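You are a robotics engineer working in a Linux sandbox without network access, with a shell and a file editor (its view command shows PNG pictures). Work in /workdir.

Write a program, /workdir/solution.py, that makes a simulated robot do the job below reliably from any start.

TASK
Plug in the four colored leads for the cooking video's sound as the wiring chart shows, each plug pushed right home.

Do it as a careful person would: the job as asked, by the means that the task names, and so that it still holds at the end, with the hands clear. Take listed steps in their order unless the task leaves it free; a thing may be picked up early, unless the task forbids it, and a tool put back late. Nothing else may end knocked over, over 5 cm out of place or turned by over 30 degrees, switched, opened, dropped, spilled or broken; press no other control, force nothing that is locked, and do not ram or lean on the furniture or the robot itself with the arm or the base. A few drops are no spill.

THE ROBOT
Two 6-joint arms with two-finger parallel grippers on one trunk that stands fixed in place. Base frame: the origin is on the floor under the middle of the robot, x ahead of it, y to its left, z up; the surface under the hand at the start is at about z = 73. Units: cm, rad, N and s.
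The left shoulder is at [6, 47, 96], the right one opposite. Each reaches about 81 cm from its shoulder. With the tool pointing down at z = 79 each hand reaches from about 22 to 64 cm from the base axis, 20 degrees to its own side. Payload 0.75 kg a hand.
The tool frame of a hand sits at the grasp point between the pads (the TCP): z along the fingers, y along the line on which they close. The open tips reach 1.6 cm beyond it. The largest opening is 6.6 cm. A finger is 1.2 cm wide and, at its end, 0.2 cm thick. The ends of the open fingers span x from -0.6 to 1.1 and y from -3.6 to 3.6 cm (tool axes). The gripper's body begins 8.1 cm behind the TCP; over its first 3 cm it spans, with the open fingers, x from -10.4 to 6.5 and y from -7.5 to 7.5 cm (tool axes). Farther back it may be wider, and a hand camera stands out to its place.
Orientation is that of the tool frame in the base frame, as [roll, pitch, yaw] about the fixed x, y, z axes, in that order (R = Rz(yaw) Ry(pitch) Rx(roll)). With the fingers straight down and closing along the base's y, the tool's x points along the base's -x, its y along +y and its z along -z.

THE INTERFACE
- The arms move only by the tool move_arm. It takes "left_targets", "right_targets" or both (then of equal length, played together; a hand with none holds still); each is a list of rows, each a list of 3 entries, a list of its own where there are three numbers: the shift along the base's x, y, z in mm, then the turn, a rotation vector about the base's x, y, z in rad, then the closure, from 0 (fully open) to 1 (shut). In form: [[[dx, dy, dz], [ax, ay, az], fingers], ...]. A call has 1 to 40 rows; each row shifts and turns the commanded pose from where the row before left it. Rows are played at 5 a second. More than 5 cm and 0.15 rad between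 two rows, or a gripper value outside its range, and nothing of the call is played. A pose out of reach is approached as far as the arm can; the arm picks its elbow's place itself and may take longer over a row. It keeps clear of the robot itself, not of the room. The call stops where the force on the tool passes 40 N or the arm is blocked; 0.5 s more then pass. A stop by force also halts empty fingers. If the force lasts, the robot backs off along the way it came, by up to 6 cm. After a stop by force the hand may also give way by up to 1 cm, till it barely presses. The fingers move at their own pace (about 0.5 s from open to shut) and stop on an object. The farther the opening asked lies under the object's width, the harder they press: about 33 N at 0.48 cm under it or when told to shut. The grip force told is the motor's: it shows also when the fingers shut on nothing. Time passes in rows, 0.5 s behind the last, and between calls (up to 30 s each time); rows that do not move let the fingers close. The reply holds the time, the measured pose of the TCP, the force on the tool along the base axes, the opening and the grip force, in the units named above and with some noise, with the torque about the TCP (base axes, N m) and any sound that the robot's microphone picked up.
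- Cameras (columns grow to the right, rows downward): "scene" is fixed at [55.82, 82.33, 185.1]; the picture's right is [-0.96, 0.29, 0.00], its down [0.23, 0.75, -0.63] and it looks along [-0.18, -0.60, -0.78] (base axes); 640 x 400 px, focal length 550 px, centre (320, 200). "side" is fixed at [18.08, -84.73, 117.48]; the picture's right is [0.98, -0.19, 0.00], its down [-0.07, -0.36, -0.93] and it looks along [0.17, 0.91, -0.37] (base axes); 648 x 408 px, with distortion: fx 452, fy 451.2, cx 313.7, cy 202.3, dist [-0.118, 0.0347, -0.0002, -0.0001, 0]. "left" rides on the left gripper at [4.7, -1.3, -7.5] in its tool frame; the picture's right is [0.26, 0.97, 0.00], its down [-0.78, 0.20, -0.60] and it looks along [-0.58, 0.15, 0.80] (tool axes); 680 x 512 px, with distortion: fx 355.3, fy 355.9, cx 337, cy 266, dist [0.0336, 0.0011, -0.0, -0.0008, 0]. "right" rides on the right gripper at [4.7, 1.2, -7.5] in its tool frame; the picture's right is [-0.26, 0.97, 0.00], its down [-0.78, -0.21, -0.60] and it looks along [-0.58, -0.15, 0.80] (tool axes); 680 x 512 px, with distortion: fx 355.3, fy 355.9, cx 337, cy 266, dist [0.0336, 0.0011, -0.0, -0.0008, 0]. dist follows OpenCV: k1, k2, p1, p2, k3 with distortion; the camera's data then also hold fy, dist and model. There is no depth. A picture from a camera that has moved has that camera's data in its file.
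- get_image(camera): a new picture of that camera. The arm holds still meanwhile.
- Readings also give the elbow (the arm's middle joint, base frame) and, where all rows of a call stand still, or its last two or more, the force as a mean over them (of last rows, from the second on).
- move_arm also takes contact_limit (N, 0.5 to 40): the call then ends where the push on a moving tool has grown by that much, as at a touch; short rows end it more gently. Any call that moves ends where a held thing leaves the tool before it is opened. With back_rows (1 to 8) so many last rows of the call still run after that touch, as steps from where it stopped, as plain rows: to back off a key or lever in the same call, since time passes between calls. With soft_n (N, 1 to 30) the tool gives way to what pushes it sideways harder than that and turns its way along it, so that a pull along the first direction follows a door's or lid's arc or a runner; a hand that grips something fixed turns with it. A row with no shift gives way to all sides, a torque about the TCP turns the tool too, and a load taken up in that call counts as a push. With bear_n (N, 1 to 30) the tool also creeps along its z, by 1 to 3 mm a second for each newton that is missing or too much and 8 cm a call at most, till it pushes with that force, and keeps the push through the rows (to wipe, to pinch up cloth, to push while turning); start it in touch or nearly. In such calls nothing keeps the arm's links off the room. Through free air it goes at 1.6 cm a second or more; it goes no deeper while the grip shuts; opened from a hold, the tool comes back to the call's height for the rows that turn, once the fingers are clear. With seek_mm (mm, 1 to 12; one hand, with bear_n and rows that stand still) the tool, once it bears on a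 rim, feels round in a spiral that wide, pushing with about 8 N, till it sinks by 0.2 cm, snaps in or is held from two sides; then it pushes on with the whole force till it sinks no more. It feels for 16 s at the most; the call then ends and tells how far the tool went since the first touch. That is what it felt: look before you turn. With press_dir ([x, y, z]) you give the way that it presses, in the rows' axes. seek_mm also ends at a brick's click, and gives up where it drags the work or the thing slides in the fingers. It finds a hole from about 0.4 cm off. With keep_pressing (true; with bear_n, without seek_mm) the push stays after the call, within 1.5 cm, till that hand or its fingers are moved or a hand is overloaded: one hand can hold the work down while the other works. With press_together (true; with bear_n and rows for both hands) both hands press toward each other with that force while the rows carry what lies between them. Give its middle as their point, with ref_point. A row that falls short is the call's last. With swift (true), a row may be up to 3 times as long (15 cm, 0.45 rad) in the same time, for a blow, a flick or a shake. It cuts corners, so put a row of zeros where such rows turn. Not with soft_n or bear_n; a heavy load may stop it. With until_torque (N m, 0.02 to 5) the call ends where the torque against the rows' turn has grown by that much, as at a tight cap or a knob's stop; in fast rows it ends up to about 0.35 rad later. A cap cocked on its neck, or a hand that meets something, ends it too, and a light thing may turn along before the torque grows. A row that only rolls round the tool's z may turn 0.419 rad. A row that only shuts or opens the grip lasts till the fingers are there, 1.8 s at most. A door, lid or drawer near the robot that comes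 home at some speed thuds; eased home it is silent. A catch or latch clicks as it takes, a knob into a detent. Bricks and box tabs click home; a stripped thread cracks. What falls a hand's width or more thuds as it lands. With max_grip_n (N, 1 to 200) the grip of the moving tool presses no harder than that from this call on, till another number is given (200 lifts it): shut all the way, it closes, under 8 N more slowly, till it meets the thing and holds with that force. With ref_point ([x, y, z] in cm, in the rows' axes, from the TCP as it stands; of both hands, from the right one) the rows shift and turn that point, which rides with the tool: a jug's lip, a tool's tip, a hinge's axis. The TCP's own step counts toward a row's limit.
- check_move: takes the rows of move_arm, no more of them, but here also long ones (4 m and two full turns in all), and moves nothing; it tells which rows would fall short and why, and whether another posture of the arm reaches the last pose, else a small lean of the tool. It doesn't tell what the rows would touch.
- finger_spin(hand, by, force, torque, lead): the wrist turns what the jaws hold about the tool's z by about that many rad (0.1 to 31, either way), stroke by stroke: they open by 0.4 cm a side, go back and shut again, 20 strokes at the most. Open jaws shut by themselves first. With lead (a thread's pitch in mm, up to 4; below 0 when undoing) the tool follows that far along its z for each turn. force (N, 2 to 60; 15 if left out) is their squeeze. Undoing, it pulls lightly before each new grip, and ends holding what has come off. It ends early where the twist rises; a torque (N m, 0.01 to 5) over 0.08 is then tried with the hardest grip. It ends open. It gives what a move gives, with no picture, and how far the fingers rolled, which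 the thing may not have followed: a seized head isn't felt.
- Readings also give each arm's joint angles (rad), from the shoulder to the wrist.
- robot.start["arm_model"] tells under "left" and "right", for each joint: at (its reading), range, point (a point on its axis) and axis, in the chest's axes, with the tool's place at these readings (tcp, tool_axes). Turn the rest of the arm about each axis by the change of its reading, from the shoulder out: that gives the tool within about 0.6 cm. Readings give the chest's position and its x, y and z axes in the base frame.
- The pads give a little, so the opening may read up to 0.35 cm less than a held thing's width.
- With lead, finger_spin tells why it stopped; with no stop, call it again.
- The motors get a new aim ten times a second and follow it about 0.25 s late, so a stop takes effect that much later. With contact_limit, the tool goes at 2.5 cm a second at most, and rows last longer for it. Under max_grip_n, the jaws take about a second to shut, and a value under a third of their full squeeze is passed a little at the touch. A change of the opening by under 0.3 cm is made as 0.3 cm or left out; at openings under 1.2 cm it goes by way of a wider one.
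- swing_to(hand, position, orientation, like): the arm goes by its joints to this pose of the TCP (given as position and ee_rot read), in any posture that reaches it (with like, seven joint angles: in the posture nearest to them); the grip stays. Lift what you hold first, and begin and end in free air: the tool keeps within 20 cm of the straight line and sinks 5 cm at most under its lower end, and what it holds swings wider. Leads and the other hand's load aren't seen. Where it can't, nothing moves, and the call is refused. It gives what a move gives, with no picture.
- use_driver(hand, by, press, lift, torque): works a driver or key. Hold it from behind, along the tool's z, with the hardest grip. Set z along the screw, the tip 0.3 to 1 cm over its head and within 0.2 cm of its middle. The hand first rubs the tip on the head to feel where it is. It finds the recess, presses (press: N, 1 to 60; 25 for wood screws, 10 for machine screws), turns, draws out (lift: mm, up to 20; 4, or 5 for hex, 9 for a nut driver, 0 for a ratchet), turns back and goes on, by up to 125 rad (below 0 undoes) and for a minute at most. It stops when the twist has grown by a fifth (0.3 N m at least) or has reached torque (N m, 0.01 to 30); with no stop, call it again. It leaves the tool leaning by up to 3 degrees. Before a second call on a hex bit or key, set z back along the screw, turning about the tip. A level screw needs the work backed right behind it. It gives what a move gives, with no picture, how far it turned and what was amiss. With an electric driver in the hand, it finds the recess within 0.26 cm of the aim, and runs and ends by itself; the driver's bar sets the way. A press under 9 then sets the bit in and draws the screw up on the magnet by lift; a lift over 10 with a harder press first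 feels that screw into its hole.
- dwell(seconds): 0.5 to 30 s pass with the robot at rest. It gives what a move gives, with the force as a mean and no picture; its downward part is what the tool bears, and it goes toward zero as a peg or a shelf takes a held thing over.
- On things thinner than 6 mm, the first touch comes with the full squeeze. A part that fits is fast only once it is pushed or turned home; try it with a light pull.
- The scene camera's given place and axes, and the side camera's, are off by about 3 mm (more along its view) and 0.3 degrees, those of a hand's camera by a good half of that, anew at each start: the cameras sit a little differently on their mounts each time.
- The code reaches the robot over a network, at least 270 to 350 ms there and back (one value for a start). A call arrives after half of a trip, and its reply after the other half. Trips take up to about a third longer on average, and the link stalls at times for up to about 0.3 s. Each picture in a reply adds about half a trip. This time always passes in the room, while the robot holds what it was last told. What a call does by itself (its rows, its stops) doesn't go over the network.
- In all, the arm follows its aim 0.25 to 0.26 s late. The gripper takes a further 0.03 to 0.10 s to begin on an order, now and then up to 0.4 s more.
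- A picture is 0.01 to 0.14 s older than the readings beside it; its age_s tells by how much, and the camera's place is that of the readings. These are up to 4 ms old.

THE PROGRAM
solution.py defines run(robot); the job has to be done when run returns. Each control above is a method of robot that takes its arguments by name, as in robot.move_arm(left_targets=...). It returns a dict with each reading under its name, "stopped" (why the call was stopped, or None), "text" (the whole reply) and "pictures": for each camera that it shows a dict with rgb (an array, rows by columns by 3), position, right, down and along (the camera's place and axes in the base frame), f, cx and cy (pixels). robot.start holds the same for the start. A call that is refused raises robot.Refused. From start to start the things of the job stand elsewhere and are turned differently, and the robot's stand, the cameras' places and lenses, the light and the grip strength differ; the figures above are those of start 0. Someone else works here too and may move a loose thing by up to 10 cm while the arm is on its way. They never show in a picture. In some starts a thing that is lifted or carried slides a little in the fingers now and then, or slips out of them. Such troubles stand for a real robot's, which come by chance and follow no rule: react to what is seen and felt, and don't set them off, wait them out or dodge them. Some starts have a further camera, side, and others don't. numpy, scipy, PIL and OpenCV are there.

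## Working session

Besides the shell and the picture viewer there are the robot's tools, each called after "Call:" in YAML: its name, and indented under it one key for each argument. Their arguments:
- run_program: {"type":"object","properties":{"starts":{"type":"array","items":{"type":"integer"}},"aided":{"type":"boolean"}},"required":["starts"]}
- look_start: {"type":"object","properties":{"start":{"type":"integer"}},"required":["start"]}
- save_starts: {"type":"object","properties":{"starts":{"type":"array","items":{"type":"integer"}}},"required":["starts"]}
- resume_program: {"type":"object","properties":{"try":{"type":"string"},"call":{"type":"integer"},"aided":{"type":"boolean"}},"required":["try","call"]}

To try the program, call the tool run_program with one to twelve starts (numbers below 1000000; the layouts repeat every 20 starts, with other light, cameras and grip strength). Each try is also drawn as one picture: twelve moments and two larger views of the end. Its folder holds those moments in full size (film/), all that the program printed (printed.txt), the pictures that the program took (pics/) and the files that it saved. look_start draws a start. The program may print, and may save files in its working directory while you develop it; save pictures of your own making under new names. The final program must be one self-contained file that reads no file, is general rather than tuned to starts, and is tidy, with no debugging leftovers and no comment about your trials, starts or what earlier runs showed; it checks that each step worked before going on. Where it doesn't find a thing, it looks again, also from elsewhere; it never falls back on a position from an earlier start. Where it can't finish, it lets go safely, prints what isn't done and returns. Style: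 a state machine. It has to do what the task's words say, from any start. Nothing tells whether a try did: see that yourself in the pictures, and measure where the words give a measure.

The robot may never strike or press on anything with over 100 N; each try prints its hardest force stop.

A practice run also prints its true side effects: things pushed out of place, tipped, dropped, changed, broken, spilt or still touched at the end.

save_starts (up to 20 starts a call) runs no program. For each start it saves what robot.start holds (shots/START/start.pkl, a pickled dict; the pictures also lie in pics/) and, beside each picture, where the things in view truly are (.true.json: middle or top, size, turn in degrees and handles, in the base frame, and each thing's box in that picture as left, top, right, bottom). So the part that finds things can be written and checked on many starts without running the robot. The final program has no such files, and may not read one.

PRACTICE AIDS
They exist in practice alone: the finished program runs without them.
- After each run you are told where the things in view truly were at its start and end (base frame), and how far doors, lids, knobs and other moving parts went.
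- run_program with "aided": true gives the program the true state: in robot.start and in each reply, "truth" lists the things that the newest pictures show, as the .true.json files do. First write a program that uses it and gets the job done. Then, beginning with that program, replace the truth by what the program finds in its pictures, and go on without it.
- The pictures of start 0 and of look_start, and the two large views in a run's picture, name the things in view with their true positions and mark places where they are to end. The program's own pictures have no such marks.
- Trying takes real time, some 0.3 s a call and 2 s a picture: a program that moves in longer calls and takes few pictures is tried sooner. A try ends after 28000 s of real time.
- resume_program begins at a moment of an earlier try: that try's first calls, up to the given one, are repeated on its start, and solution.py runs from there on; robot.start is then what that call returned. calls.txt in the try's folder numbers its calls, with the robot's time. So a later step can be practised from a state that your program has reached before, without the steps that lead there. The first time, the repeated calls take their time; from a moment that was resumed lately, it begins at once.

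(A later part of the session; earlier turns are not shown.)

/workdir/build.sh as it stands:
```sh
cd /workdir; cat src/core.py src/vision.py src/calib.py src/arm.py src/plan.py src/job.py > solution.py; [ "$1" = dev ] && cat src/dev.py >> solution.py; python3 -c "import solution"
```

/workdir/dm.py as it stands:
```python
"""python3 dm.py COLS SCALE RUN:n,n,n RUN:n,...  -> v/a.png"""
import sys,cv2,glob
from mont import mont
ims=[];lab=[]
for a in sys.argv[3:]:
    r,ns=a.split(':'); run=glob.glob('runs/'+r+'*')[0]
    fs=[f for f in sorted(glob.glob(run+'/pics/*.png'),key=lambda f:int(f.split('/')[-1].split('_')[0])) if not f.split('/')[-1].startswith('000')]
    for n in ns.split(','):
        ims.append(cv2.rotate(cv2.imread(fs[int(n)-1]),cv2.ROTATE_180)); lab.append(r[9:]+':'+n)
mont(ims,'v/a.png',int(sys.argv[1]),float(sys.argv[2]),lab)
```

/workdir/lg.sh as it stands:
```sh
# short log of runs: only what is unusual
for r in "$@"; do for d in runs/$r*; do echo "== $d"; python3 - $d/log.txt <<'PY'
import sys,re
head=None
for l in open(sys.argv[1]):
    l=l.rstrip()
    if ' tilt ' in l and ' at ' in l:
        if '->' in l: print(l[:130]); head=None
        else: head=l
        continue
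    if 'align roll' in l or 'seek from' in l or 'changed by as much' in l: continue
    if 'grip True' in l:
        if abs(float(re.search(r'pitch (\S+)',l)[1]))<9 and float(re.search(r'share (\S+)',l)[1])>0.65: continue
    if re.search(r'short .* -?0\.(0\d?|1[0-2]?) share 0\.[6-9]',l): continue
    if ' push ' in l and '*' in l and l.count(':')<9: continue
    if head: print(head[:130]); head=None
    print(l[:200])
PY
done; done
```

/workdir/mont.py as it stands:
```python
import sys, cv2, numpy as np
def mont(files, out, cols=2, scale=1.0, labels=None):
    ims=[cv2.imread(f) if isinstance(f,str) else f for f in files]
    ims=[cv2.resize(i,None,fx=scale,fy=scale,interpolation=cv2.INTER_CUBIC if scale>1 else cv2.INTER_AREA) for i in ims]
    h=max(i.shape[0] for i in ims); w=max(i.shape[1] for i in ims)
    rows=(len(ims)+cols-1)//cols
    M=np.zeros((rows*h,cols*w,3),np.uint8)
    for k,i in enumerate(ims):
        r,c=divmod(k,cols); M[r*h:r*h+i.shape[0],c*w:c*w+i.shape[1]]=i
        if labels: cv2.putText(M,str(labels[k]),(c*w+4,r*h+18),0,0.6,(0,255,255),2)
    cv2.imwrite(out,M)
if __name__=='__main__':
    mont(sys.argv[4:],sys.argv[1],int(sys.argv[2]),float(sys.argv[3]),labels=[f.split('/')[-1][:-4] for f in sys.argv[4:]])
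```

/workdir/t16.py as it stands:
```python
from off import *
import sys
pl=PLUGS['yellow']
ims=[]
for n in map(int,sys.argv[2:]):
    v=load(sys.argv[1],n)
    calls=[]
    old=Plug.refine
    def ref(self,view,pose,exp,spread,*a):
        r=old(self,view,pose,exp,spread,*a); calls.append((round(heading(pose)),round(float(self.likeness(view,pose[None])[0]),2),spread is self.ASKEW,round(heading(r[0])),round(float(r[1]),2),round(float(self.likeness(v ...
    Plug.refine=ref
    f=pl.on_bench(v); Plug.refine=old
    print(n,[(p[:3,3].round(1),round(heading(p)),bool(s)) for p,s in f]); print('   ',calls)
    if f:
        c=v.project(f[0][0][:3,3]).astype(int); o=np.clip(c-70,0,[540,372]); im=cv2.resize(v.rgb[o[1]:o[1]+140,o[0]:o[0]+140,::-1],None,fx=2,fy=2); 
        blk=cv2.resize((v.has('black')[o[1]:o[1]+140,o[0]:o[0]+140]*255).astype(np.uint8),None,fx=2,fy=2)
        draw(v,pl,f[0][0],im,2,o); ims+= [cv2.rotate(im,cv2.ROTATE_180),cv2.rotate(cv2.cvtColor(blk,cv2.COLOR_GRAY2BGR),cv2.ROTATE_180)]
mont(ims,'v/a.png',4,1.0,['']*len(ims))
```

Call:
resume_program:
  try: "034_start30"
  call: 376

```text
start 30: the program ran to its end; ended at 868 s after 45 calls; force stops 0; side effects: none; picture: runs/036_start30/film.png
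truly, at the start (base frame, cm): red lead middle [30.7, 29.9, 73.3]; red plug middle [42.0, 35.8, 73.7], turned -81.0 degrees; red plug middle [43.3, 27.9, 73.7], turned -81.0 degrees; blue lead middle [28.1, 1.1, 73.3]; blue plug middle [38.6, 8.4, 73.7], turned -73.0 degrees; blue plug middle [40.9, 0.8, 73.7], turned -73.0 degrees; green lead middle [35.0, -22.2, 73.3]; green plug middle [43.9, -14.2, 73.6], turned -68.0 degrees; green plug middle [47.0, -21.6, 73.6], turned -68.0 degrees; yellow lead middle [27.8, -38.4, 73.2]; yellow plug middle [37.3, -31.5, 73.6], turned -74.0 degrees; yellow plug middle [39.5, -39.2, 73.6], turned -74.0 degrees; mixer line knob middle [57.0, -4.1, 81.4], turned to 0.0 degrees (shut 0.0, open 270.0); mixer phones knob middle [57.0, -0.1, 81.4], turned to 0.0 degrees (shut 0.0, open 270.0); second mixer knob middle [57.0, 3.8, 81.4], turned to 0.0 degrees (shut 0.0, open 270.0); first mixer knob middle [57.0, 7.8, 81.4], turned to 0.0 degrees (shut 0.0, open 270.0)
truly, at the end (base frame, cm): red lead middle [40.6, 19.1, 75.0]; red plug middle [52.3, 30.0, 77.6], turned -90.0 degrees; red plug middle [52.3, 9.0, 77.6], turned -90.0 degrees; blue lead middle [40.4, 12.3, 74.9]; blue plug middle [52.3, 19.0, 77.6], turned -90.0 degrees; blue plug middle [52.3, 4.0, 77.6], turned -90.0 degrees; green lead middle [40.4, -13.2, 74.8]; green plug middle [51.5, -6.0, 77.6], turned -90.0 degrees; green plug middle [51.5, -20.3, 77.6], turned -90.0 degrees; yellow lead middle [43.5, -21.6, 75.3]; yellow plug middle [51.1, -11.0, 77.5], turned -89.0 degrees; yellow plug middle [51.3, -34.7, 77.6], turned -90.0 degrees; bean jar middle [30.6, -52.5, 78.2], turned -107.0 degrees; jar rack middle [48.3, -65.0, 79.2], turned -90.0 degrees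; mixer line knob middle [57.0, -4.1, 81.4], turned to 0.0 degrees (shut 0.0, open 270.0); bean jar middle [30.6, -61.5, 78.2], turned -90.0 degrees
truly, parts that move: mixer line knob turns from 0 (shut) to 270 (open) degrees: 0 at the start, 0 to 0 on the way, 0 at the end; mixer phones knob turns from 0 (shut) to 270 (open) degrees: 0 at the start, 0 to 0 on the way, 0 at the end; second mixer knob turns from 0 (shut) to 270 (open) degrees: 0 at the start, 0 to 0 on the way, 0 at the end; first mixer knob turns from 0 (shut) to 270 (open) degrees: 0 at the start, 0 to 0 on the way, 0 at the end
[0 c376 t0] battery 12 V right tilt 0 at [ -8.7 -43.3   0.8] 165 ('->', array([ -9.  , -43.27]), np.
[1 c378 t768]    way in [(0, 0), (0, 1.5)] True
[4 c394 t803] battery 12 V right tilt 29 at [-11.2 -42.1   0.7] 65
[8 c417 t862]    push 8:-0.02(8,0,-5)* 18:-0.03(24,1,-1)* to [ 1.01  0.01 -0.07]
[9 c421 t868]    short battery 12 V 0.0 share 0.88
```

```bash
cd /workdir && sh build.sh dev && cp -r src src_037
```

```text
(no output)
```

Call:
run_program:
  starts: [36,40,50,42,43,45,46,47,48,49,51,52]

```text
start 36: the program ran to its end; ended at 629 s after 301 calls; force stops 4, the hardest at 40 N; side effects: none; picture: runs/037_start36/film.png
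truly, at the start (base frame, cm): red lead middle [29.1, 34.7, 73.3]; red plug middle [41.3, 38.4, 73.7], turned -92.0 degrees; red plug middle [41.1, 30.4, 73.7], turned -92.0 degrees; blue lead middle [31.2, 8.9, 73.4]; blue plug middle [42.7, 15.1, 73.7], turned -80.0 degrees; blue plug middle [43.7, 7.0, 73.7], turned -80.0 degrees; green lead middle [31.5, -5.5, 73.3]; green plug middle [43.0, -2.3, 73.6], turned -95.0 degrees; green plug middle [42.5, -10.3, 73.6], turned -94.0 degrees; yellow lead middle [29.7, -27.0, 73.3]; yellow plug middle [41.5, -26.4, 73.6], turned -107.0 degrees; yellow plug middle [39.2, -34.1, 73.6], turned -107.0 degrees; mixer line knob middle [57.0, 0.9, 81.4], turned to 0.0 degrees (shut 0.0, open 270.0); mixer phones knob middle [57.0, 4.9, 81.4], turned to 0.0 degrees (shut 0.0, open 270.0); second mixer knob middle [57.0, 8.8, 81.4], turned to 0.0 degrees (shut 0.0, open 270.0); first mixer knob middle [57.0, 12.8, 81.4], turned to 0.0 degrees (shut 0.0, open 270.0)
truly, at the end (base frame, cm): red lead middle [40.6, 24.0, 74.8]; red plug middle [52.3, 35.0, 77.6], turned -90.0 degrees; red plug middle [52.3, 14.0, 77.6], turned -90.0 degrees; blue lead middle [40.3, 17.3, 74.9]; blue plug middle [52.3, 24.0, 77.6], turned -90.0 degrees; blue plug middle [52.3, 9.0, 77.6], turned -90.0 degrees; green lead middle [40.3, -8.0, 74.9]; green plug middle [51.5, -1.0, 77.6], turned -90.0 degrees; green plug middle [51.5, -15.3, 77.6], turned -90.0 degrees; yellow lead middle [40.6, -17.7, 75.1]; yellow plug middle [51.3, -6.0, 77.6], turned -90.0 degrees; yellow plug middle [51.3, -29.7, 77.6], turned -90.0 degrees; bean jar middle [30.6, -47.5, 78.2], turned -107.0 degrees; bean jar middle [30.6, -56.5, 78.2], turned -90.0 degrees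; bean jar middle [30.6, -65.5, 78.2], turned -73.0 degrees; jar rack middle [48.3, -60.0, 79.2], turned -90.0 degrees
truly, parts that move: mixer line knob turns from 0 (shut) to 270 (open) degrees: 0 at the start, 0 to 0 on the way, 0 at the end; mixer phones knob turns from 0 (shut) to 270 (open) degrees: 0 at the start, 0 to 0 on the way, 0 at the end; second mixer knob turns from 0 (shut) to 270 (open) degrees: 0 at the start, 0 to 0 on the way, 0 at the end; first mixer knob turns from 0 (shut) to 270 (open) degrees: 0 at the start, 0 to 0 on the way, 0 at the end

start 40: the program ran to its end; ended at 694 s after 319 calls; force stops 6, the hardest at 40 N; side effects: none; picture: runs/037_start40/film.png
truly, at the start (base frame, cm): red lead middle [24.9, 27.4, 73.1]; red plug middle [36.7, 32.1, 73.7], turned -86.0 degrees; red plug middle [37.2, 24.1, 73.7], turned -86.0 degrees; blue lead middle [29.2, 7.8, 73.4]; blue plug middle [42.0, 14.8, 73.7], turned -77.0 degrees; blue plug middle [40.4, 5.7, 73.8], turned -80.0 degrees; green lead middle [33.5, -5.4, 73.3]; green plug middle [45.5, -6.2, 73.6], turned -112.0 degrees; green plug middle [42.3, -13.5, 73.6], turned -113.0 degrees; yellow lead middle [27.8, -23.8, 73.2]; yellow plug middle [39.0, -27.6, 73.6], turned -128.0 degrees; yellow plug middle [34.1, -33.8, 73.6], turned -128.0 degrees; first mixer knob middle [57.0, 12.8, 81.4], turned to 0.0 degrees (shut 0.0, open 270.0); second mixer knob middle [57.0, 8.8, 81.4], turned to 0.0 degrees (shut 0.0, open 270.0); mixer phones knob middle [57.0, 4.9, 81.4], turned to 0.0 degrees (shut 0.0, open 270.0); mixer line knob middle [57.0, 0.9, 81.4], turned to 0.0 degrees (shut 0.0, open 270.0)
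truly, at the end (base frame, cm): red lead middle [40.4, 24.4, 74.8]; red plug middle [52.3, 35.0, 77.6], turned -90.0 degrees; red plug middle [52.2, 14.0, 77.6], turned -90.0 degrees; blue lead middle [40.3, 16.4, 74.9]; blue plug middle [52.3, 24.0, 77.6], turned -90.0 degrees; blue plug middle [52.3, 9.0, 77.6], turned -90.0 degrees; green lead middle [40.3, -8.0, 74.9]; green plug middle [51.5, -1.0, 77.6], turned -90.0 degrees; green plug middle [51.5, -15.3, 77.6], turned -90.0 degrees; yellow lead middle [40.6, -17.7, 75.2]; yellow plug middle [51.3, -6.0, 77.6], turned -90.0 degrees; yellow plug middle [51.3, -29.7, 77.6], turned -90.0 degrees; bean jar middle [30.6, -47.5, 78.2], turned -107.0 degrees; bean jar middle [30.6, -56.5, 78.2], turned -90.0 degrees; bean jar middle [30.6, -65.5, 78.2], turned -73.0 degrees; jar rack middle [48.3, -60.0, 79.2], turned -90.0 degrees
truly, parts that move: first mixer knob turns from 0 (shut) to 270 (open) degrees: 0 at the start, 0 to 0 on the way, 0 at the end; second mixer knob turns from 0 (shut) to 270 (open) degrees: 0 at the start, 0 to 0 on the way, 0 at the end; mixer phones knob turns from 0 (shut) to 270 (open) degrees: 0 at the start, 0 to 0 on the way, 0 at the end; mixer line knob turns from 0 (shut) to 270 (open) degrees: 0 at the start, 0 to 0 on the way, 0 at the end

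start 50: the program ran to its end; ended at 643 s after 310 calls; force stops 3, the hardest at 40 N; side effects: none; picture: runs/037_start50/film.png
truly, at the start (base frame, cm): red lead middle [30.7, 29.9, 73.3]; red plug middle [42.0, 35.8, 73.7], turned -81.0 degrees; red plug middle [43.3, 27.9, 73.7], turned -81.0 degrees; blue lead middle [28.1, 1.1, 73.3]; blue plug middle [38.6, 8.4, 73.7], turned -73.0 degrees; blue plug middle [40.9, 0.8, 73.7], turned -73.0 degrees; green lead middle [35.0, -22.2, 73.3]; green plug middle [43.9, -14.2, 73.6], turned -68.0 degrees; green plug middle [47.0, -21.6, 73.6], turned -68.0 degrees; yellow lead middle [27.8, -38.4, 73.2]; yellow plug middle [37.3, -31.5, 73.6], turned -74.0 degrees; yellow plug middle [39.5, -39.2, 73.6], turned -74.0 degrees; mixer line knob middle [57.0, -4.1, 81.4], turned to 0.0 degrees (shut 0.0, open 270.0); mixer phones knob middle [57.0, -0.1, 81.4], turned to 0.0 degrees (shut 0.0, open 270.0); first mixer knob middle [57.0, 7.8, 81.4], turned to 0.0 degrees (shut 0.0, open 270.0); second mixer knob middle [57.0, 3.8, 81.4], turned to 0.0 degrees (shut 0.0, open 270.0)
truly, at the end (base frame, cm): red lead middle [40.6, 19.1, 75.1]; red plug middle [52.3, 30.0, 77.6], turned -90.0 degrees; red plug middle [52.3, 9.0, 77.6], turned -90.0 degrees; blue lead middle [40.3, 12.3, 74.9]; blue plug middle [52.3, 19.0, 77.6], turned -90.0 degrees; blue plug middle [52.3, 4.0, 77.6], turned -90.0 degrees; green lead middle [40.3, -12.9, 74.9]; green plug middle [51.5, -6.0, 77.6], turned -90.0 degrees; green plug middle [51.5, -20.3, 77.6], turned -90.0 degrees; yellow lead middle [40.6, -22.7, 75.1]; yellow plug middle [51.3, -11.0, 77.6], turned -90.0 degrees; yellow plug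 middle [51.3, -34.7, 77.6], turned -90.0 degrees; bean jar middle [30.6, -52.5, 78.2], turned -107.0 degrees; bean jar middle [30.6, -61.5, 78.2], turned -90.0 degrees; bean jar middle [30.6, -70.5, 78.2], turned -73.0 degrees; vented sprouter lid middle [47.8, 61.2, 74.5], turned 1.0 degrees
truly, parts that move: mixer line knob turns from 0 (shut) to 270 (open) degrees: 0 at the start, 0 to 0 on the way, 0 at the end; mixer phones knob turns from 0 (shut) to 270 (open) degrees: 0 at the start, 0 to 0 on the way, 0 at the end; first mixer knob turns from 0 (shut) to 270 (open) degrees: 0 at the start, 0 to 0 on the way, 0 at the end; second mixer knob turns from 0 (shut) to 270 (open) degrees: 0 at the start, 0 to 0 on the way, 0 at the end

start 42: the program ran to its end; ended at 674 s after 325 calls; force stops 1, the hardest at 40 N; side effects: none; picture: runs/037_start42/film.png
truly, at the start (base frame, cm): red lead middle [31.7, 24.2, 73.4]; red plug middle [39.9, 34.3, 73.7], turned -59.0 degrees; red plug middle [44.0, 27.4, 73.7], turned -60.0 degrees; blue lead middle [31.9, 14.7, 73.3]; blue plug middle [44.3, 17.2, 73.8], turned -99.0 degrees; blue plug middle [43.6, 9.1, 73.7], turned -97.0 degrees; green lead middle [32.7, -2.5, 73.3]; green plug middle [44.1, -6.2, 73.6], turned -127.0 degrees; green plug middle [39.3, -12.5, 73.6], turned -127.0 degrees; yellow lead middle [24.3, -32.1, 73.0]; yellow plug middle [35.7, -29.4, 73.6], turned -97.0 degrees; yellow plug middle [34.8, -37.4, 73.6], turned -97.0 degrees; first mixer knob middle [57.0, 7.8, 81.4], turned to 0.0 degrees (shut 0.0, open 270.0); second mixer knob middle [57.0, 3.8, 81.4], turned to 0.0 degrees (shut 0.0, open 270.0); mixer phones knob middle [57.0, -0.1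, 81.4], turned to 0.0 degrees (shut 0.0, open 270.0); mixer line knob middle [57.0, -4.1, 81.4], turned to 0.0 degrees (shut 0.0, open 270.0)
truly, at the end (base frame, cm): red lead middle [40.6, 19.0, 74.8]; red plug middle [52.3, 30.0, 77.6], turned -90.0 degrees; red plug middle [52.3, 9.0, 77.6], turned -90.0 degrees; blue lead middle [42.4, 6.4, 75.5]; blue plug middle [52.3, 19.0, 77.6], turned -90.0 degrees; blue plug middle [52.3, 4.0, 77.6], turned -90.0 degrees; green lead middle [40.4, -12.7, 74.8]; green plug middle [51.5, -6.0, 77.6], turned -90.0 degrees; green plug middle [51.5, -20.3, 77.6], turned -90.0 degrees; yellow lead middle [40.6, -22.7, 75.1]; yellow plug middle [51.3, -11.0, 77.6], turned -90.0 degrees; yellow plug middle [51.3, -34.7, 77.6], turned -90.0 degrees; bean jar middle [30.6, -52.5, 78.2], turned -107.0 degrees; bean jar middle [30.6, -61.5, 78.2], turned -90.0 degrees; bean jar middle [30.6, -70.5, 78.2], turned -73.0 degrees; vented sprouter lid middle [47.8, 61.2, 74.5], turned 1.0 degrees
truly, parts that move: first mixer knob turns from 0 (shut) to 270 (open) degrees: 0 at the start, 0 to 0 on the way, 0 at the end; second mixer knob turns from 0 (shut) to 270 (open) degrees: 0 at the start, 0 to 0 on the way, 0 at the end; mixer phones knob turns from 0 (shut) to 270 (open) degrees: 0 at the start, 0 to 0 on the way, 0 at the end; mixer line knob turns from 0 (shut) to 270 (open) degrees: 0 at the start, 0 to 0 on the way, 0 at the end

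start 43: the program ran to its end; ended at 655 s after 316 calls; force stops 1, the hardest at 40 N; side effects: none; picture: runs/037_start43/film.png
truly, at the start (base frame, cm): red lead middle [32.2, 34.9, 73.3]; red plug middle [44.9, 34.4, 73.7], turned -110.0 degrees; red plug middle [42.1, 26.9, 73.7], turned -110.0 degrees; blue lead middle [33.8, 0.9, 73.3]; blue plug middle [43.4, 9.4, 73.7], turned -67.0 degrees; blue plug middle [46.5, 2.0, 73.7], turned -67.0 degrees; green lead middle [33.9, -21.1, 73.3]; green plug middle [41.7, -12.8, 73.6], turned -53.0 degrees; green plug middle [46.6, -19.2, 73.6], turned -53.0 degrees; yellow lead middle [33.6, -37.1, 73.3]; yellow plug middle [40.4, -27.5, 73.6], turned -55.0 degrees; yellow plug middle [45.0, -34.0, 73.6], turned -55.0 degrees; first mixer knob middle [57.0, 7.8, 81.4], turned to 0.0 degrees (shut 0.0, open 270.0); second mixer knob middle [57.0, 3.9, 81.4], turned to 0.0 degrees (shut 0.0, open 270.0); mixer phones knob middle [57.1, -0.1, 81.4], turned to 0.0 degrees (shut 0.0, open 270.0); mixer line knob middle [57.1, -4.1, 81.4], turned to 0.0 degrees (shut 0.0, open 270.0)
truly, at the end (base frame, cm): red lead middle [40.5, 19.3, 75.2]; red plug middle [52.3, 30.0, 77.6], turned -90.0 degrees; red plug middle [52.3, 9.0, 77.6], turned -90.0 degrees; blue lead middle [40.3, 12.1, 74.9]; blue plug middle [52.3, 19.0, 77.6], turned -90.0 degrees; blue plug middle [52.3, 4.0, 77.6], turned -90.0 degrees; green lead middle [40.4, -11.1, 74.9]; green plug middle [51.5, -6.0, 77.6], turned -90.0 degrees; green plug middle [51.5, -20.3, 77.6], turned -90.0 degrees; yellow lead middle [40.6, -22.7, 75.2]; yellow plug middle [51.3, -11.0, 77.6], turned -90.0 degrees; yellow plug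 middle [51.3, -34.7, 77.6], turned -90.0 degrees; bean jar middle [30.6, -52.5, 78.2], turned -107.0 degrees; bean jar middle [30.6, -61.5, 78.2], turned -90.0 degrees; bean jar middle [30.6, -70.5, 78.2], turned -73.0 degrees; vented sprouter lid middle [47.8, 61.2, 74.5], turned 1.0 degrees
truly, parts that move: first mixer knob turns from 0 (shut) to 270 (open) degrees: 0 at the start, 0 to 0 on the way, 0 at the end; second mixer knob turns from 0 (shut) to 270 (open) degrees: 0 at the start, 0 to 0 on the way, 0 at the end; mixer phones knob turns from 0 (shut) to 270 (open) degrees: 0 at the start, 0 to 0 on the way, 0 at the end; mixer line knob turns from 0 (shut) to 270 (open) degrees: 0 at the start, 0 to 0 on the way, 0 at the end

start 45: the program ran to its end; ended at 643 s after 300 calls; force stops 3, the hardest at 40 N; side effects: none; picture: runs/037_start45/film.png
truly, at the start (base frame, cm): red lead middle [25.7, 17.0, 73.4]; red plug middle [36.7, 23.3, 73.7], turned -78.0 degrees; red plug middle [38.3, 15.4, 73.7], turned -79.0 degrees; blue lead middle [24.7, 1.2, 73.3]; blue plug middle [37.4, 3.1, 73.7], turned -101.0 degrees; blue plug middle [36.0, -4.8, 73.7], turned -100.0 degrees; green lead middle [26.4, -26.2, 73.3]; green plug middle [38.3, -24.3, 73.6], turned -100.0 degrees; green plug middle [36.8, -32.2, 73.6], turned -100.0 degrees; yellow lead middle [31.4, -43.9, 73.3]; yellow plug middle [43.1, -42.0, 73.6], turned -101.0 degrees; yellow plug middle [41.5, -49.9, 73.6], turned -101.0 degrees; first mixer knob middle [52.0, -2.2, 81.4], turned to 0.0 degrees (shut 0.0, open 270.0); second mixer knob middle [52.0, -6.2, 81.4], turned to 0.0 degrees (shut 0.0, open 270.0); mixer phones knob middle [52.0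, -10.1, 81.4], turned to 0.0 degrees (shut 0.0, open 270.0); mixer line knob middle [52.0, -14.1, 81.4], turned to 0.0 degrees (shut 0.0, open 270.0)
truly, at the end (base frame, cm): red lead middle [35.4, 9.9, 74.8]; red plug middle [47.3, 20.0, 77.6], turned -90.0 degrees; red plug middle [47.3, -1.0, 77.6], turned -90.0 degrees; blue lead middle [37.4, -3.4, 75.5]; blue plug middle [47.3, 9.0, 77.6], turned -90.0 degrees; blue plug middle [47.3, -6.0, 77.6], turned -90.0 degrees; green lead middle [35.4, -23.0, 74.9]; green plug middle [46.5, -16.0, 77.6], turned -90.0 degrees; green plug middle [46.5, -30.3, 77.6], turned -90.0 degrees; yellow lead middle [35.7, -32.5, 74.8]; yellow plug middle [46.3, -21.0, 77.6], turned -90.0 degrees; yellow plug middle [46.3, -44.7, 77.6], turned -89.0 degrees; vented sprouter lid middle [42.8, 51.2, 74.5], turned 1.0 degrees; bean jar middle [25.6, -62.5, 78.2], turned -107.0 degrees; mixer line knob middle [52.0, -14.1, 81.4], turned to 0.0 degrees (shut 0.0, open 270.0); mixer phones knob middle [52.0, -10.1, 81.4], turned to 0.0 degrees (shut 0.0, open 270.0)
truly, parts that move: first mixer knob turns from 0 (shut) to 270 (open) degrees: 0 at the start, 0 to 0 on the way, 0 at the end; second mixer knob turns from 0 (shut) to 270 (open) degrees: 0 at the start, 0 to 0 on the way, 0 at the end; mixer phones knob turns from 0 (shut) to 270 (open) degrees: 0 at the start, 0 to 0 on the way, 0 at the end; mixer line knob turns from 0 (shut) to 270 (open) degrees: 0 at the start, 0 to 0 on the way, 0 at the end

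start 46: the program ran to its end; ended at 647 s after 307 calls; force stops 6, the hardest at 40 N; side effects: none; picture: runs/037_start46/film.png
truly, at the start (base frame, cm): red lead middle [28.2, 24.8, 73.3]; red plug middle [40.7, 27.1, 73.7], turned -98.0 degrees; red plug middle [39.6, 19.2, 73.7], turned -98.0 degrees; blue lead middle [27.8, 4.0, 73.3]; blue plug middle [38.0, 10.4, 73.7], turned -74.0 degrees; blue plug middle [40.9, 3.0, 73.7], turned -79.0 degrees; green lead middle [33.8, -13.7, 73.3]; green plug middle [40.5, -4.4, 73.6], turned -57.0 degrees; green plug middle [45.6, -10.3, 73.6], turned -55.0 degrees; yellow lead middle [32.5, -28.3, 73.3]; yellow plug middle [44.1, -26.1, 73.6], turned -101.0 degrees; yellow plug middle [42.9, -34.1, 73.6], turned -99.0 degrees; first mixer knob middle [57.0, 7.8, 81.4], turned to 0.0 degrees (shut 0.0, open 270.0); second mixer knob middle [57.0, 3.8, 81.4], turned to 0.0 degrees (shut 0.0, open 270.0); mixer phones knob middle [57.0, -0.1, 81.4], turned to 0.0 degrees (shut 0.0, open 270.0); mixer line knob middle [57.0, -4.1, 81.4], turned to 0.0 degrees (shut 0.0, open 270.0)
truly, at the end (base frame, cm): red lead middle [40.5, 19.7, 75.3]; red plug middle [52.3, 30.0, 77.6], turned -90.0 degrees; red plug middle [52.3, 9.0, 77.6], turned -90.0 degrees; blue lead middle [40.6, 11.2, 74.9]; blue plug middle [52.3, 19.0, 77.6], turned -90.0 degrees; blue plug middle [52.3, 4.0, 77.6], turned -90.0 degrees; green lead middle [41.9, -8.5, 75.5]; green plug middle [51.5, -6.0, 77.6], turned -90.0 degrees; green plug middle [51.5, -20.3, 77.6], turned -90.0 degrees; yellow lead middle [40.6, -23.4, 75.1]; yellow plug middle [51.3, -11.0, 77.7], turned -90.0 degrees; yellow plug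 middle [51.3, -34.7, 77.6], turned -90.0 degrees; bean jar middle [30.6, -52.5, 78.2], turned -107.0 degrees; bean jar middle [30.6, -61.5, 78.2], turned -90.0 degrees; bean jar middle [30.6, -70.5, 78.2], turned -73.0 degrees; vented sprouter lid middle [47.8, 61.2, 74.5], turned 1.0 degrees
truly, parts that move: first mixer knob turns from 0 (shut) to 270 (open) degrees: 0 at the start, 0 to 0 on the way, 0 at the end; second mixer knob turns from 0 (shut) to 270 (open) degrees: 0 at the start, 0 to 0 on the way, 0 at the end; mixer phones knob turns from 0 (shut) to 270 (open) degrees: 0 at the start, 0 to 0 on the way, 0 at the end; mixer line knob turns from 0 (shut) to 270 (open) degrees: 0 at the start, 0 to 0 on the way, 0 at the end

start 47: the program ran to its end; ended at 990 s after 505 calls; force stops 0; side effects: none; picture: runs/037_start47/film.png
truly, at the start (base frame, cm): red lead middle [26.3, 16.9, 73.2]; red plug middle [35.4, 26.3, 73.7], turned -62.0 degrees; red plug middle [38.7, 18.4, 73.7], turned -64.0 degrees; blue lead middle [31.6, 3.6, 73.5]; blue plug middle [45.2, 4.0, 73.7], turned -104.0 degrees; blue plug middle [41.2, -2.7, 73.7], turned -102.0 degrees; green lead middle [33.6, -12.1, 73.4]; green plug middle [45.0, -8.4, 73.6], turned -95.0 degrees; green plug middle [45.0, -16.6, 73.6], turned -91.0 degrees; yellow lead middle [30.4, -27.1, 73.3]; yellow plug middle [41.7, -24.1, 73.6], turned -93.0 degrees; yellow plug middle [41.2, -31.9, 73.6], turned -95.0 degrees; first mixer knob middle [57.0, 7.8, 81.4], turned to 0.0 degrees (shut 0.0, open 270.0); second mixer knob middle [57.0, 3.8, 81.4], turned to 0.0 degrees (shut 0.0, open 270.0); mixer phones knob middle [57.0, -0.1, 81.4], turned to 0.0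 degrees (shut 0.0, open 270.0); mixer line knob middle [57.0, -4.1, 81.4], turned to 0.0 degrees (shut 0.0, open 270.0)
truly, at the end (base frame, cm): red lead middle [40.4, 20.5, 74.9]; red plug middle [52.3, 30.0, 77.6], turned -90.0 degrees; red plug middle [52.3, 9.0, 77.6], turned -90.0 degrees; blue lead middle [42.3, 6.5, 75.3]; blue plug middle [52.3, 19.0, 77.6], turned -90.0 degrees; blue plug middle [52.3, 4.0, 77.6], turned -90.0 degrees; green lead middle [42.3, -9.1, 75.1]; green plug middle [51.5, -6.0, 77.6], turned -90.0 degrees; green plug middle [51.5, -20.3, 77.6], turned -91.0 degrees; yellow lead middle [41.0, -25.1, 75.0]; yellow plug middle [51.2, -11.0, 77.7], turned -90.0 degrees; yellow plug middle [51.3, -34.7, 77.6], turned -91.0 degrees; bean jar middle [30.6, -52.5, 78.2], turned -107.0 degrees; bean jar middle [30.6, -61.5, 78.2], turned -90.0 degrees; bean jar middle [30.6, -70.5, 78.2], turned -73.0 degrees; vented sprouter lid middle [47.8, 61.2, 74.5], turned 1.0 degrees
truly, parts that move: first mixer knob turns from 0 (shut) to 270 (open) degrees: 0 at the start, 0 to 0 on the way, 0 at the end; second mixer knob turns from 0 (shut) to 270 (open) degrees: 0 at the start, 0 to 0 on the way, 0 at the end; mixer phones knob turns from 0 (shut) to 270 (open) degrees: 0 at the start, 0 to 0 on the way, 0 at the end; mixer line knob turns from 0 (shut) to 270 (open) degrees: 0 at the start, 0 to 0 on the way, 0 at the end

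start 48: the program ran to its end; ended at 636 s after 300 calls; force stops 0; side effects: none; picture: runs/037_start48/film.png
truly, at the start (base frame, cm): red lead middle [29.0, 25.2, 73.3]; red plug middle [41.2, 29.0, 73.7], turned -91.0 degrees; red plug middle [41.0, 21.0, 73.7], turned -91.0 degrees; blue lead middle [30.5, 6.1, 73.3]; blue plug middle [42.0, 11.6, 73.7], turned -83.0 degrees; blue plug middle [43.0, 3.7, 73.7], turned -83.0 degrees; green lead middle [35.6, -11.3, 73.3]; green plug middle [46.9, -7.3, 73.6], turned -90.0 degrees; green plug middle [46.9, -15.3, 73.6], turned -90.0 degrees; yellow lead middle [30.7, -31.9, 73.3]; yellow plug middle [42.3, -29.9, 73.6], turned -100.0 degrees; yellow plug middle [40.9, -37.8, 73.6], turned -100.0 degrees; mixer line knob middle [57.0, -4.1, 81.4], turned to 0.0 degrees (shut 0.0, open 270.0); mixer phones knob middle [57.0, -0.1, 81.4], turned to 0.0 degrees (shut 0.0, open 270.0); second mixer knob middle [57.0, 3.8, 81.4], turned to 0.0 degrees (shut 0.0, open 270.0); first mixer knob middle [57.0, 7.8, 81.4], turned to 0.0 degrees (shut 0.0, open 270.0)
truly, at the end (base frame, cm): red lead middle [40.5, 19.6, 75.1]; red plug middle [52.3, 30.0, 77.6], turned -90.0 degrees; red plug middle [52.3, 9.0, 77.6], turned -90.0 degrees; blue lead middle [40.5, 11.2, 74.9]; blue plug middle [52.3, 19.0, 77.6], turned -90.0 degrees; blue plug middle [52.3, 4.0, 77.6], turned -90.0 degrees; green lead middle [40.3, -13.0, 74.8]; green plug middle [51.5, -6.0, 77.6], turned -90.0 degrees; green plug middle [51.5, -20.3, 77.6], turned -90.0 degrees; yellow lead middle [40.6, -22.8, 75.1]; yellow plug middle [51.3, -11.0, 77.6], turned -89.0 degrees; yellow plug middle [51.3, -34.7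, 77.6], turned -90.0 degrees; bean jar middle [30.6, -52.5, 78.2], turned -107.0 degrees; bean jar middle [30.6, -61.5, 78.2], turned -90.0 degrees; bean jar middle [30.6, -70.5, 78.2], turned -73.0 degrees; vented sprouter lid middle [47.8, 61.2, 74.5], turned 1.0 degrees
truly, parts that move: mixer line knob turns from 0 (shut) to 270 (open) degrees: 0 at the start, 0 to 0 on the way, 0 at the end; mixer phones knob turns from 0 (shut) to 270 (open) degrees: 0 at the start, 0 to 0 on the way, 0 at the end; second mixer knob turns from 0 (shut) to 270 (open) degrees: 0 at the start, 0 to 0 on the way, 0 at the end; first mixer knob turns from 0 (shut) to 270 (open) degrees: 0 at the start, 0 to 0 on the way, 0 at the end

start 49: the program ran to its end; ended at 700 s after 337 calls; force stops 1, the hardest at 40 N; side effects: none; picture: runs/037_start49/film.png
truly, at the start (base frame, cm): red lead middle [30.5, 23.8, 73.3]; red plug middle [43.0, 26.4, 73.7], turned -97.0 degrees; red plug middle [42.0, 18.4, 73.7], turned -97.0 degrees; blue lead middle [34.5, 2.3, 73.4]; blue plug middle [46.7, 6.3, 73.7], turned -90.0 degrees; blue plug middle [46.7, -1.8, 73.8], turned -92.0 degrees; green lead middle [34.4, -6.2, 73.3]; green plug middle [46.3, -6.3, 73.6], turned -110.0 degrees; green plug middle [43.8, -13.9, 73.6], turned -108.0 degrees; yellow lead middle [34.7, -33.7, 73.3]; yellow plug middle [42.1, -24.6, 73.6], turned -59.0 degrees; yellow plug middle [46.3, -31.5, 73.6], turned -59.0 degrees; first mixer knob middle [57.0, 7.8, 81.4], turned to 0.0 degrees (shut 0.0, open 270.0); second mixer knob middle [57.0, 3.8, 81.4], turned to 0.0 degrees (shut 0.0, open 270.0); mixer phones knob middle [57.0, -0.1, 81.4], turned to 0.0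 degrees (shut 0.0, open 270.0); mixer line knob middle [57.0, -4.1, 81.4], turned to 0.0 degrees (shut 0.0, open 270.0)
truly, at the end (base frame, cm): red lead middle [40.5, 19.6, 75.1]; red plug middle [52.3, 30.0, 77.6], turned -90.0 degrees; red plug middle [52.3, 9.0, 77.6], turned -90.0 degrees; blue lead middle [40.5, 11.3, 74.8]; blue plug middle [52.3, 19.0, 77.6], turned -90.0 degrees; blue plug middle [52.3, 4.0, 77.6], turned -90.0 degrees; green lead middle [40.5, -13.0, 74.8]; green plug middle [51.5, -6.0, 77.6], turned -90.0 degrees; green plug middle [51.5, -20.3, 77.6], turned -90.0 degrees; yellow lead middle [40.7, -22.9, 75.0]; yellow plug middle [51.3, -11.0, 77.6], turned -90.0 degrees; yellow plug middle [51.3, -34.7, 77.6], turned -90.0 degrees; bean jar middle [30.6, -52.5, 78.2], turned -107.0 degrees; bean jar middle [30.6, -61.5, 78.2], turned -90.0 degrees; bean jar middle [30.6, -70.5, 78.2], turned -73.0 degrees; jar rack middle [48.3, -65.0, 79.2], turned -90.0 degrees
truly, parts that move: first mixer knob turns from 0 (shut) to 270 (open) degrees: 0 at the start, 0 to 0 on the way, 0 at the end; second mixer knob turns from 0 (shut) to 270 (open) degrees: 0 at the start, 0 to 0 on the way, 0 at the end; mixer phones knob turns from 0 (shut) to 270 (open) degrees: 0 at the start, 0 to 0 on the way, 0 at the end; mixer line knob turns from 0 (shut) to 270 (open) degrees: 0 at the start, 0 to 0 on the way, 0 at the end

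start 51: the program ran to its end; ended at 639 s after 300 calls; force stops 3, the hardest at 40 N; side effects: none; picture: runs/037_start51/film.png
truly, at the start (base frame, cm): red lead middle [32.2, 24.2, 73.3]; red plug middle [43.0, 30.9, 73.7], turned -77.0 degrees; red plug middle [44.9, 23.1, 73.7], turned -77.0 degrees; blue lead middle [31.7, 2.3, 73.3]; blue plug middle [43.6, 7.5, 73.7], turned -85.0 degrees; blue plug middle [44.2, -0.4, 73.7], turned -88.0 degrees; green lead middle [33.4, -3.2, 73.4]; green plug middle [45.4, -5.3, 73.6], turned -123.0 degrees; green plug middle [41.0, -12.0, 73.6], turned -121.0 degrees; yellow lead middle [35.8, -39.8, 73.3]; yellow plug middle [42.6, -30.2, 73.6], turned -55.0 degrees; yellow plug middle [47.2, -36.8, 73.6], turned -55.0 degrees; first mixer knob middle [57.0, 12.8, 81.4], turned to 0.0 degrees (shut 0.0, open 270.0); mixer line knob middle [57.0, 0.9, 81.4], turned to 0.0 degrees (shut 0.0, open 270.0); second mixer knob middle [57.0, 8.9, 81.4], turned to 0.0 degrees (shut 0.0, open 270.0); mixer phones knob middle [57.0, 4.9, 81.4], turned to 0.0 degrees (shut 0.0, open 270.0)
truly, at the end (base frame, cm): red lead middle [40.6, 24.6, 74.8]; red plug middle [52.3, 35.0, 77.6], turned -90.0 degrees; red plug middle [52.3, 14.0, 77.6], turned -90.0 degrees; blue lead middle [40.6, 15.2, 74.9]; blue plug middle [52.3, 24.0, 77.6], turned -90.0 degrees; blue plug middle [52.3, 9.0, 77.6], turned -90.0 degrees; green lead middle [41.1, -5.1, 75.0]; green plug middle [51.5, -1.0, 77.6], turned -90.0 degrees; green plug middle [51.5, -15.3, 77.6], turned -91.0 degrees; yellow lead middle [40.8, -17.7, 74.9]; yellow plug middle [51.3, -6.0, 77.6], turned -89.0 degrees; yellow plug middle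 [51.3, -29.7, 77.6], turned -91.0 degrees; bean jar middle [30.6, -47.5, 78.2], turned -107.0 degrees; bean jar middle [30.6, -56.5, 78.2], turned -90.0 degrees; bean jar middle [30.6, -65.5, 78.2], turned -73.0 degrees; jar rack middle [48.3, -60.0, 79.2], turned -90.0 degrees
truly, parts that move: first mixer knob turns from 0 (shut) to 270 (open) degrees: 0 at the start, 0 to 0 on the way, 0 at the end; mixer line knob turns from 0 (shut) to 270 (open) degrees: 0 at the start, 0 to 0 on the way, 0 at the end; second mixer knob turns from 0 (shut) to 270 (open) degrees: 0 at the start, 0 to 0 on the way, 0 at the end; mixer phones knob turns from 0 (shut) to 270 (open) degrees: 0 at the start, 0 to 0 on the way, 0 at the end

start 52: the program ran to its end; ended at 637 s after 311 calls; force stops 2, the hardest at 40 N; side effects: none; picture: runs/037_start52/film.png
truly, at the start (base frame, cm): red lead middle [28.9, 37.7, 73.3]; red plug middle [41.2, 41.1, 73.7], turned -93.0 degrees; red plug middle [40.8, 33.1, 73.7], turned -93.0 degrees; blue lead middle [29.0, 8.1, 73.4]; blue plug middle [37.4, 17.7, 73.7], turned -59.0 degrees; blue plug middle [41.5, 10.9, 73.7], turned -59.0 degrees; green lead middle [28.3, -3.9, 73.3]; green plug middle [40.2, -5.5, 73.6], turned -117.0 degrees; green plug middle [36.6, -12.6, 73.6], turned -117.0 degrees; yellow lead middle [28.7, -20.8, 73.3]; yellow plug middle [40.3, -18.7, 73.6], turned -100.0 degrees; yellow plug middle [39.0, -26.6, 73.6], turned -100.0 degrees; mixer line knob middle [57.0, 0.9, 81.4], turned to 0.0 degrees (shut 0.0, open 270.0); first mixer knob middle [57.0, 12.8, 81.4], turned to 0.0 degrees (shut 0.0, open 270.0); second mixer knob middle [57.0, 8.8, 81.4], turned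 to 0.0 degrees (shut 0.0, open 270.0); mixer phones knob middle [57.0, 4.9, 81.4], turned to 0.0 degrees (shut 0.0, open 270.0)
truly, at the end (base frame, cm): red lead middle [40.5, 24.4, 75.1]; red plug middle [52.3, 35.0, 77.6], turned -90.0 degrees; red plug middle [52.3, 14.0, 77.6], turned -90.0 degrees; blue lead middle [40.4, 16.8, 74.9]; blue plug middle [52.3, 24.0, 77.6], turned -90.0 degrees; blue plug middle [52.3, 9.0, 77.6], turned -90.0 degrees; green lead middle [40.5, -8.0, 74.9]; green plug middle [51.5, -1.0, 77.6], turned -90.0 degrees; green plug middle [51.5, -15.3, 77.6], turned -90.0 degrees; yellow lead middle [40.6, -17.9, 75.2]; yellow plug middle [51.3, -6.0, 77.6], turned -90.0 degrees; yellow plug middle [51.3, -29.7, 77.6], turned -91.0 degrees; bean jar middle [30.6, -47.5, 78.2], turned -107.0 degrees; bean jar middle [30.6, -56.5, 78.2], turned -90.0 degrees; bean jar middle [30.6, -65.5, 78.2], turned -73.0 degrees; jar rack middle [48.3, -60.0, 79.2], turned -90.0 degrees
truly, parts that move: mixer line knob turns from 0 (shut) to 270 (open) degrees: 0 at the start, 0 to 0 on the way, 0 at the end; first mixer knob turns from 0 (shut) to 270 (open) degrees: 0 at the start, 0 to 0 on the way, 0 at the end; second mixer knob turns from 0 (shut) to 270 (open) degrees: 0 at the start, 0 to 0 on the way, 0 at the end; mixer phones knob turns from 0 (shut) to 270 (open) degrees: 0 at the start, 0 to 0 on the way, 0 at the end
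```

```bash
cd /workdir && cat runs/037*/printed.txt | head; sh lg.sh 037_start47 | cut -c1-150; sh lg.sh 037_start3 037_start4[0-689] 037_start5 | grep -v " push \| tilt \|does not lie as\| end " | cut -c1-150
```

```text
== runs/037_start47
[22 c98 t204] mixer POWER right tilt 8 at [-11.  -33.1   0.7] -3 ('->', array([ -9.  , -36.07]), np.float64(-25.0), 'ROOM')
[31 c145 t307] blue microphone OUT left tilt 29 at [-8.5 -4.7  0.8] -15 ('->', array([-9.  , -0.72]), np.float64(0.0), 'ROOM')
[39 c200 t413] mixer LINE right tilt 29 at [ -7.7 -17.3   0.7] -2
[40 c202 t417] !! mixer LINE: the plug does not lie as it did
[41 c207 t425] !! mixer LINE: the plug lies out of reach
[42 c210 t431] mixer LINE right tilt 29 at [ -2.8 -17.5   1. ] -36
[43 c218 t445] !! mixer LINE: the fingers closed to 1.69 cm, not on the plug alone
[44 c224 t453] mixer LINE right tilt 29 at [ -2.8 -17.7   1.2] -36 ('->', array([ -9.  , -23.72]), np.float64(0.0), 'TUG')
[46 c240 t483] mixer MIC 1 left tilt 8 at [-14.9   9.    0.7] 25 ('->', array([-13.  ,  17.01]), np.float64(25.0), 'ROOM')
[47 c242 t487] !! mixer MIC 1: the plug does not lie as it did
[48 c247 t494] mixer MIC 1 left tilt 15 at [-10.5   6.9   0.8] 10 ('->', array([-9.  , 16.93]), np.float64(25.0), 'ROOM')
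[51 c263 t518] blue microphone OUT left tilt 41 at [-8.3 -0.5  0.8] -6
[52 c265 t523] !! blue microphone OUT: the plug does not lie as it did
[70 c372 t732] mixer LINE right tilt 29 at [ -8.7 -24.6   0.6] -50
[71 c374 t736] !! mixer LINE: the plug does not lie as it did
[72 c379 t744] mixer LINE right tilt 29 at [ -6.  -22.2   1.3] -32
[73 c381 t748]    way in [(3, 0), (3, 1.5)] True
[73 c390 t761] !! mixer LINE: the fingers closed to 1.69 cm, not on the plug alone
[74 c396 t770] mixer LINE right tilt 29 at [ -5.8 -22.2   1.2] -31 ('->', array([ -9. , -13.2]), np.float64(25.0), 'TUG')
[75 c398 t775]    way in [(2, 0), (3, 0)] True
[77 c416 t806] mixer LINE right tilt 29 at [ -6.3 -17.2   0.7] -17
[78 c418 t810] !! mixer LINE: the plug does not lie as it did
[80 c425 t822] mixer LINE right tilt 29 at [ -6.3 -17.2   0.7] -17
[81 c427 t826] !! mixer LINE: the plug does not lie as it did
[83 c434 t837] mixer LINE right tilt 29 at [ -6.3 -17.2   0.6] -18
[84 c436 t841] !! mixer LINE: the plug does not lie as it did
[86 c443 t852] mixer LINE right tilt 29 at [ -6.2 -17.2   0.6] -17
[87 c445 t856] !! mixer LINE: the plug does not lie as it did
[88 c450 t864] mixer LINE right tilt 29 at [ -5.6 -17.5   0.7] -15
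[92 c464 t882]    grip True [0.06 0.05 0.96] pitch 14.0 share 0.91 ring False gap 1.19 tip [-3.48 -2.89 -2.63]
[93 c468 t889]    grip True [0.07 0.04 0.93] pitch 14.1 share 0.92 ring True gap 1.19 tip [-2.51  1.   -0.71]
[94 c476 t916]    grip True [0.05 0.03 0.85] pitch 13.4 share 0.90 ring False gap 1.19 tip [ 1.17 -0.02  0.02]
[103 c505 t990] end dict_values([0, 2, 2, 0, 2, 0, 1, 0])
== runs/037_start36
== runs/037_start40
== runs/037_start42
[42 c211 t445]    MISS from [-0.23  0.08 -0.08] to [ 0.08  0.44 -0.49]
== runs/037_start43
== runs/037_start45
== runs/037_start46
== runs/037_start48
== runs/037_start49
== runs/037_start50
== runs/037_start51
== runs/037_start52
```

```bash
cd /workdir && python3 dm.py 4 0.47 037_start47:40,41,42,43,71,73,77,78,79,80,88,89
```

```text
(no output)
```

View /workdir/v/a.png

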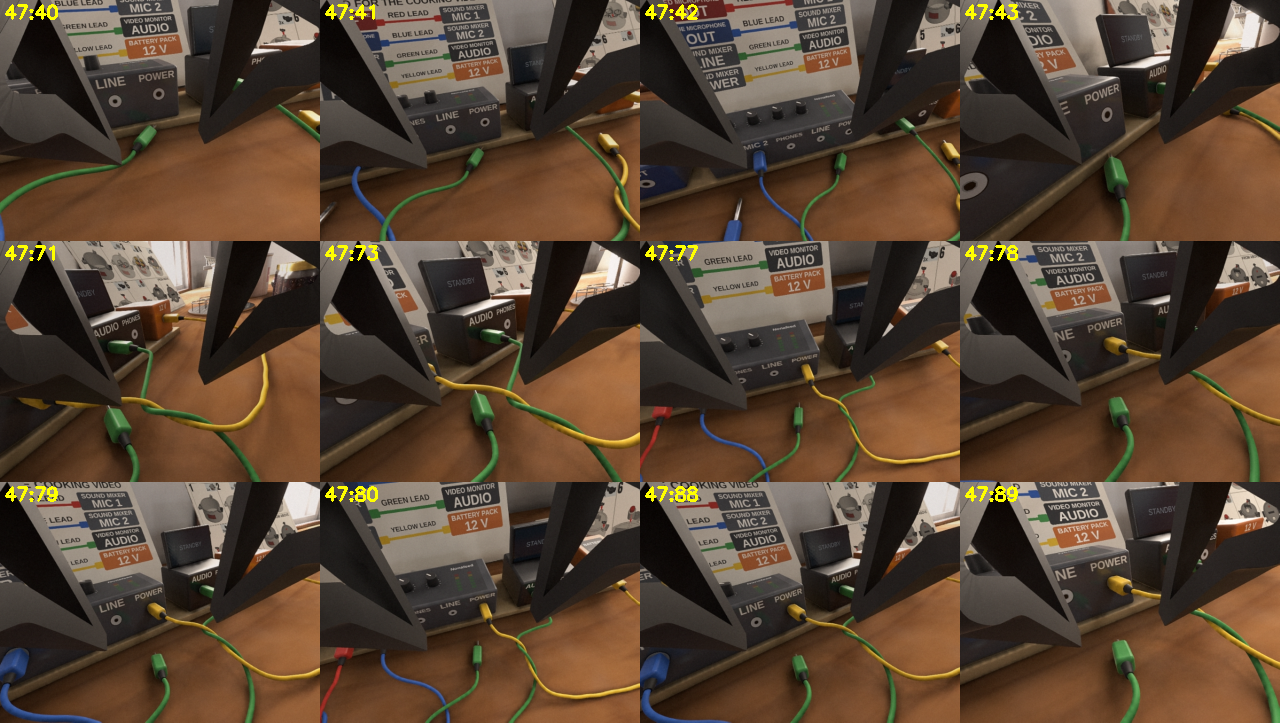

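```bash
cd /workdir && sed -i "s/^pl=PLUGS\['yellow'\]/pl=PLUGS[__import__('os').environ.get('C','yellow')]/" t16.py && C=green python3 t16.py 037_start47 78 79 88 89 40 41 | cut -c1-330
```

```text
78 [(array([ -5.4, -17.4,   0.6]), -48, False)]
    [(-48, 0.69, False, -47, 0.22, 0.56), (-48, 0.59, True, -46, 0.22, 0.64), (132, 0.55, False, 141, 0.19, 0.51), (132, 0.45, True, 129, 0.19, 0.43)]
79 [(array([ -6.3, -17.3,   1.1]), -17, False)]
    [(-12, 0.72, False, -15, 0.65, 0.59), (-12, 0.65, True, -17, 0.76, 0.8)]
88 [(array([ -5.6, -17.5,   0.7]), -15, True)]
    [(-12, 0.73, False, -15, 0.62, 0.5), (-12, 0.78, True, -16, 0.65, 0.8)]
89 [(array([ -6. , -17.4,   0.9]), -17, False)]
    [(-12, 0.71, False, -15, 0.59, 0.66), (-12, 0.69, True, -17, 0.76, 0.76)]
40 [(array([ -2.5, -17.6,   0.9]), -33, True)]
    [(-36, 0.95, False, -37, 0.64, 0.93), (-36, 0.67, True, -33, 0.73, 0.84)]
41 [(array([ -2.2, -17.6,   0.6]), -37, True)]
    [(-36, 0.97, False, -37, 0.72, 0.94)]
```

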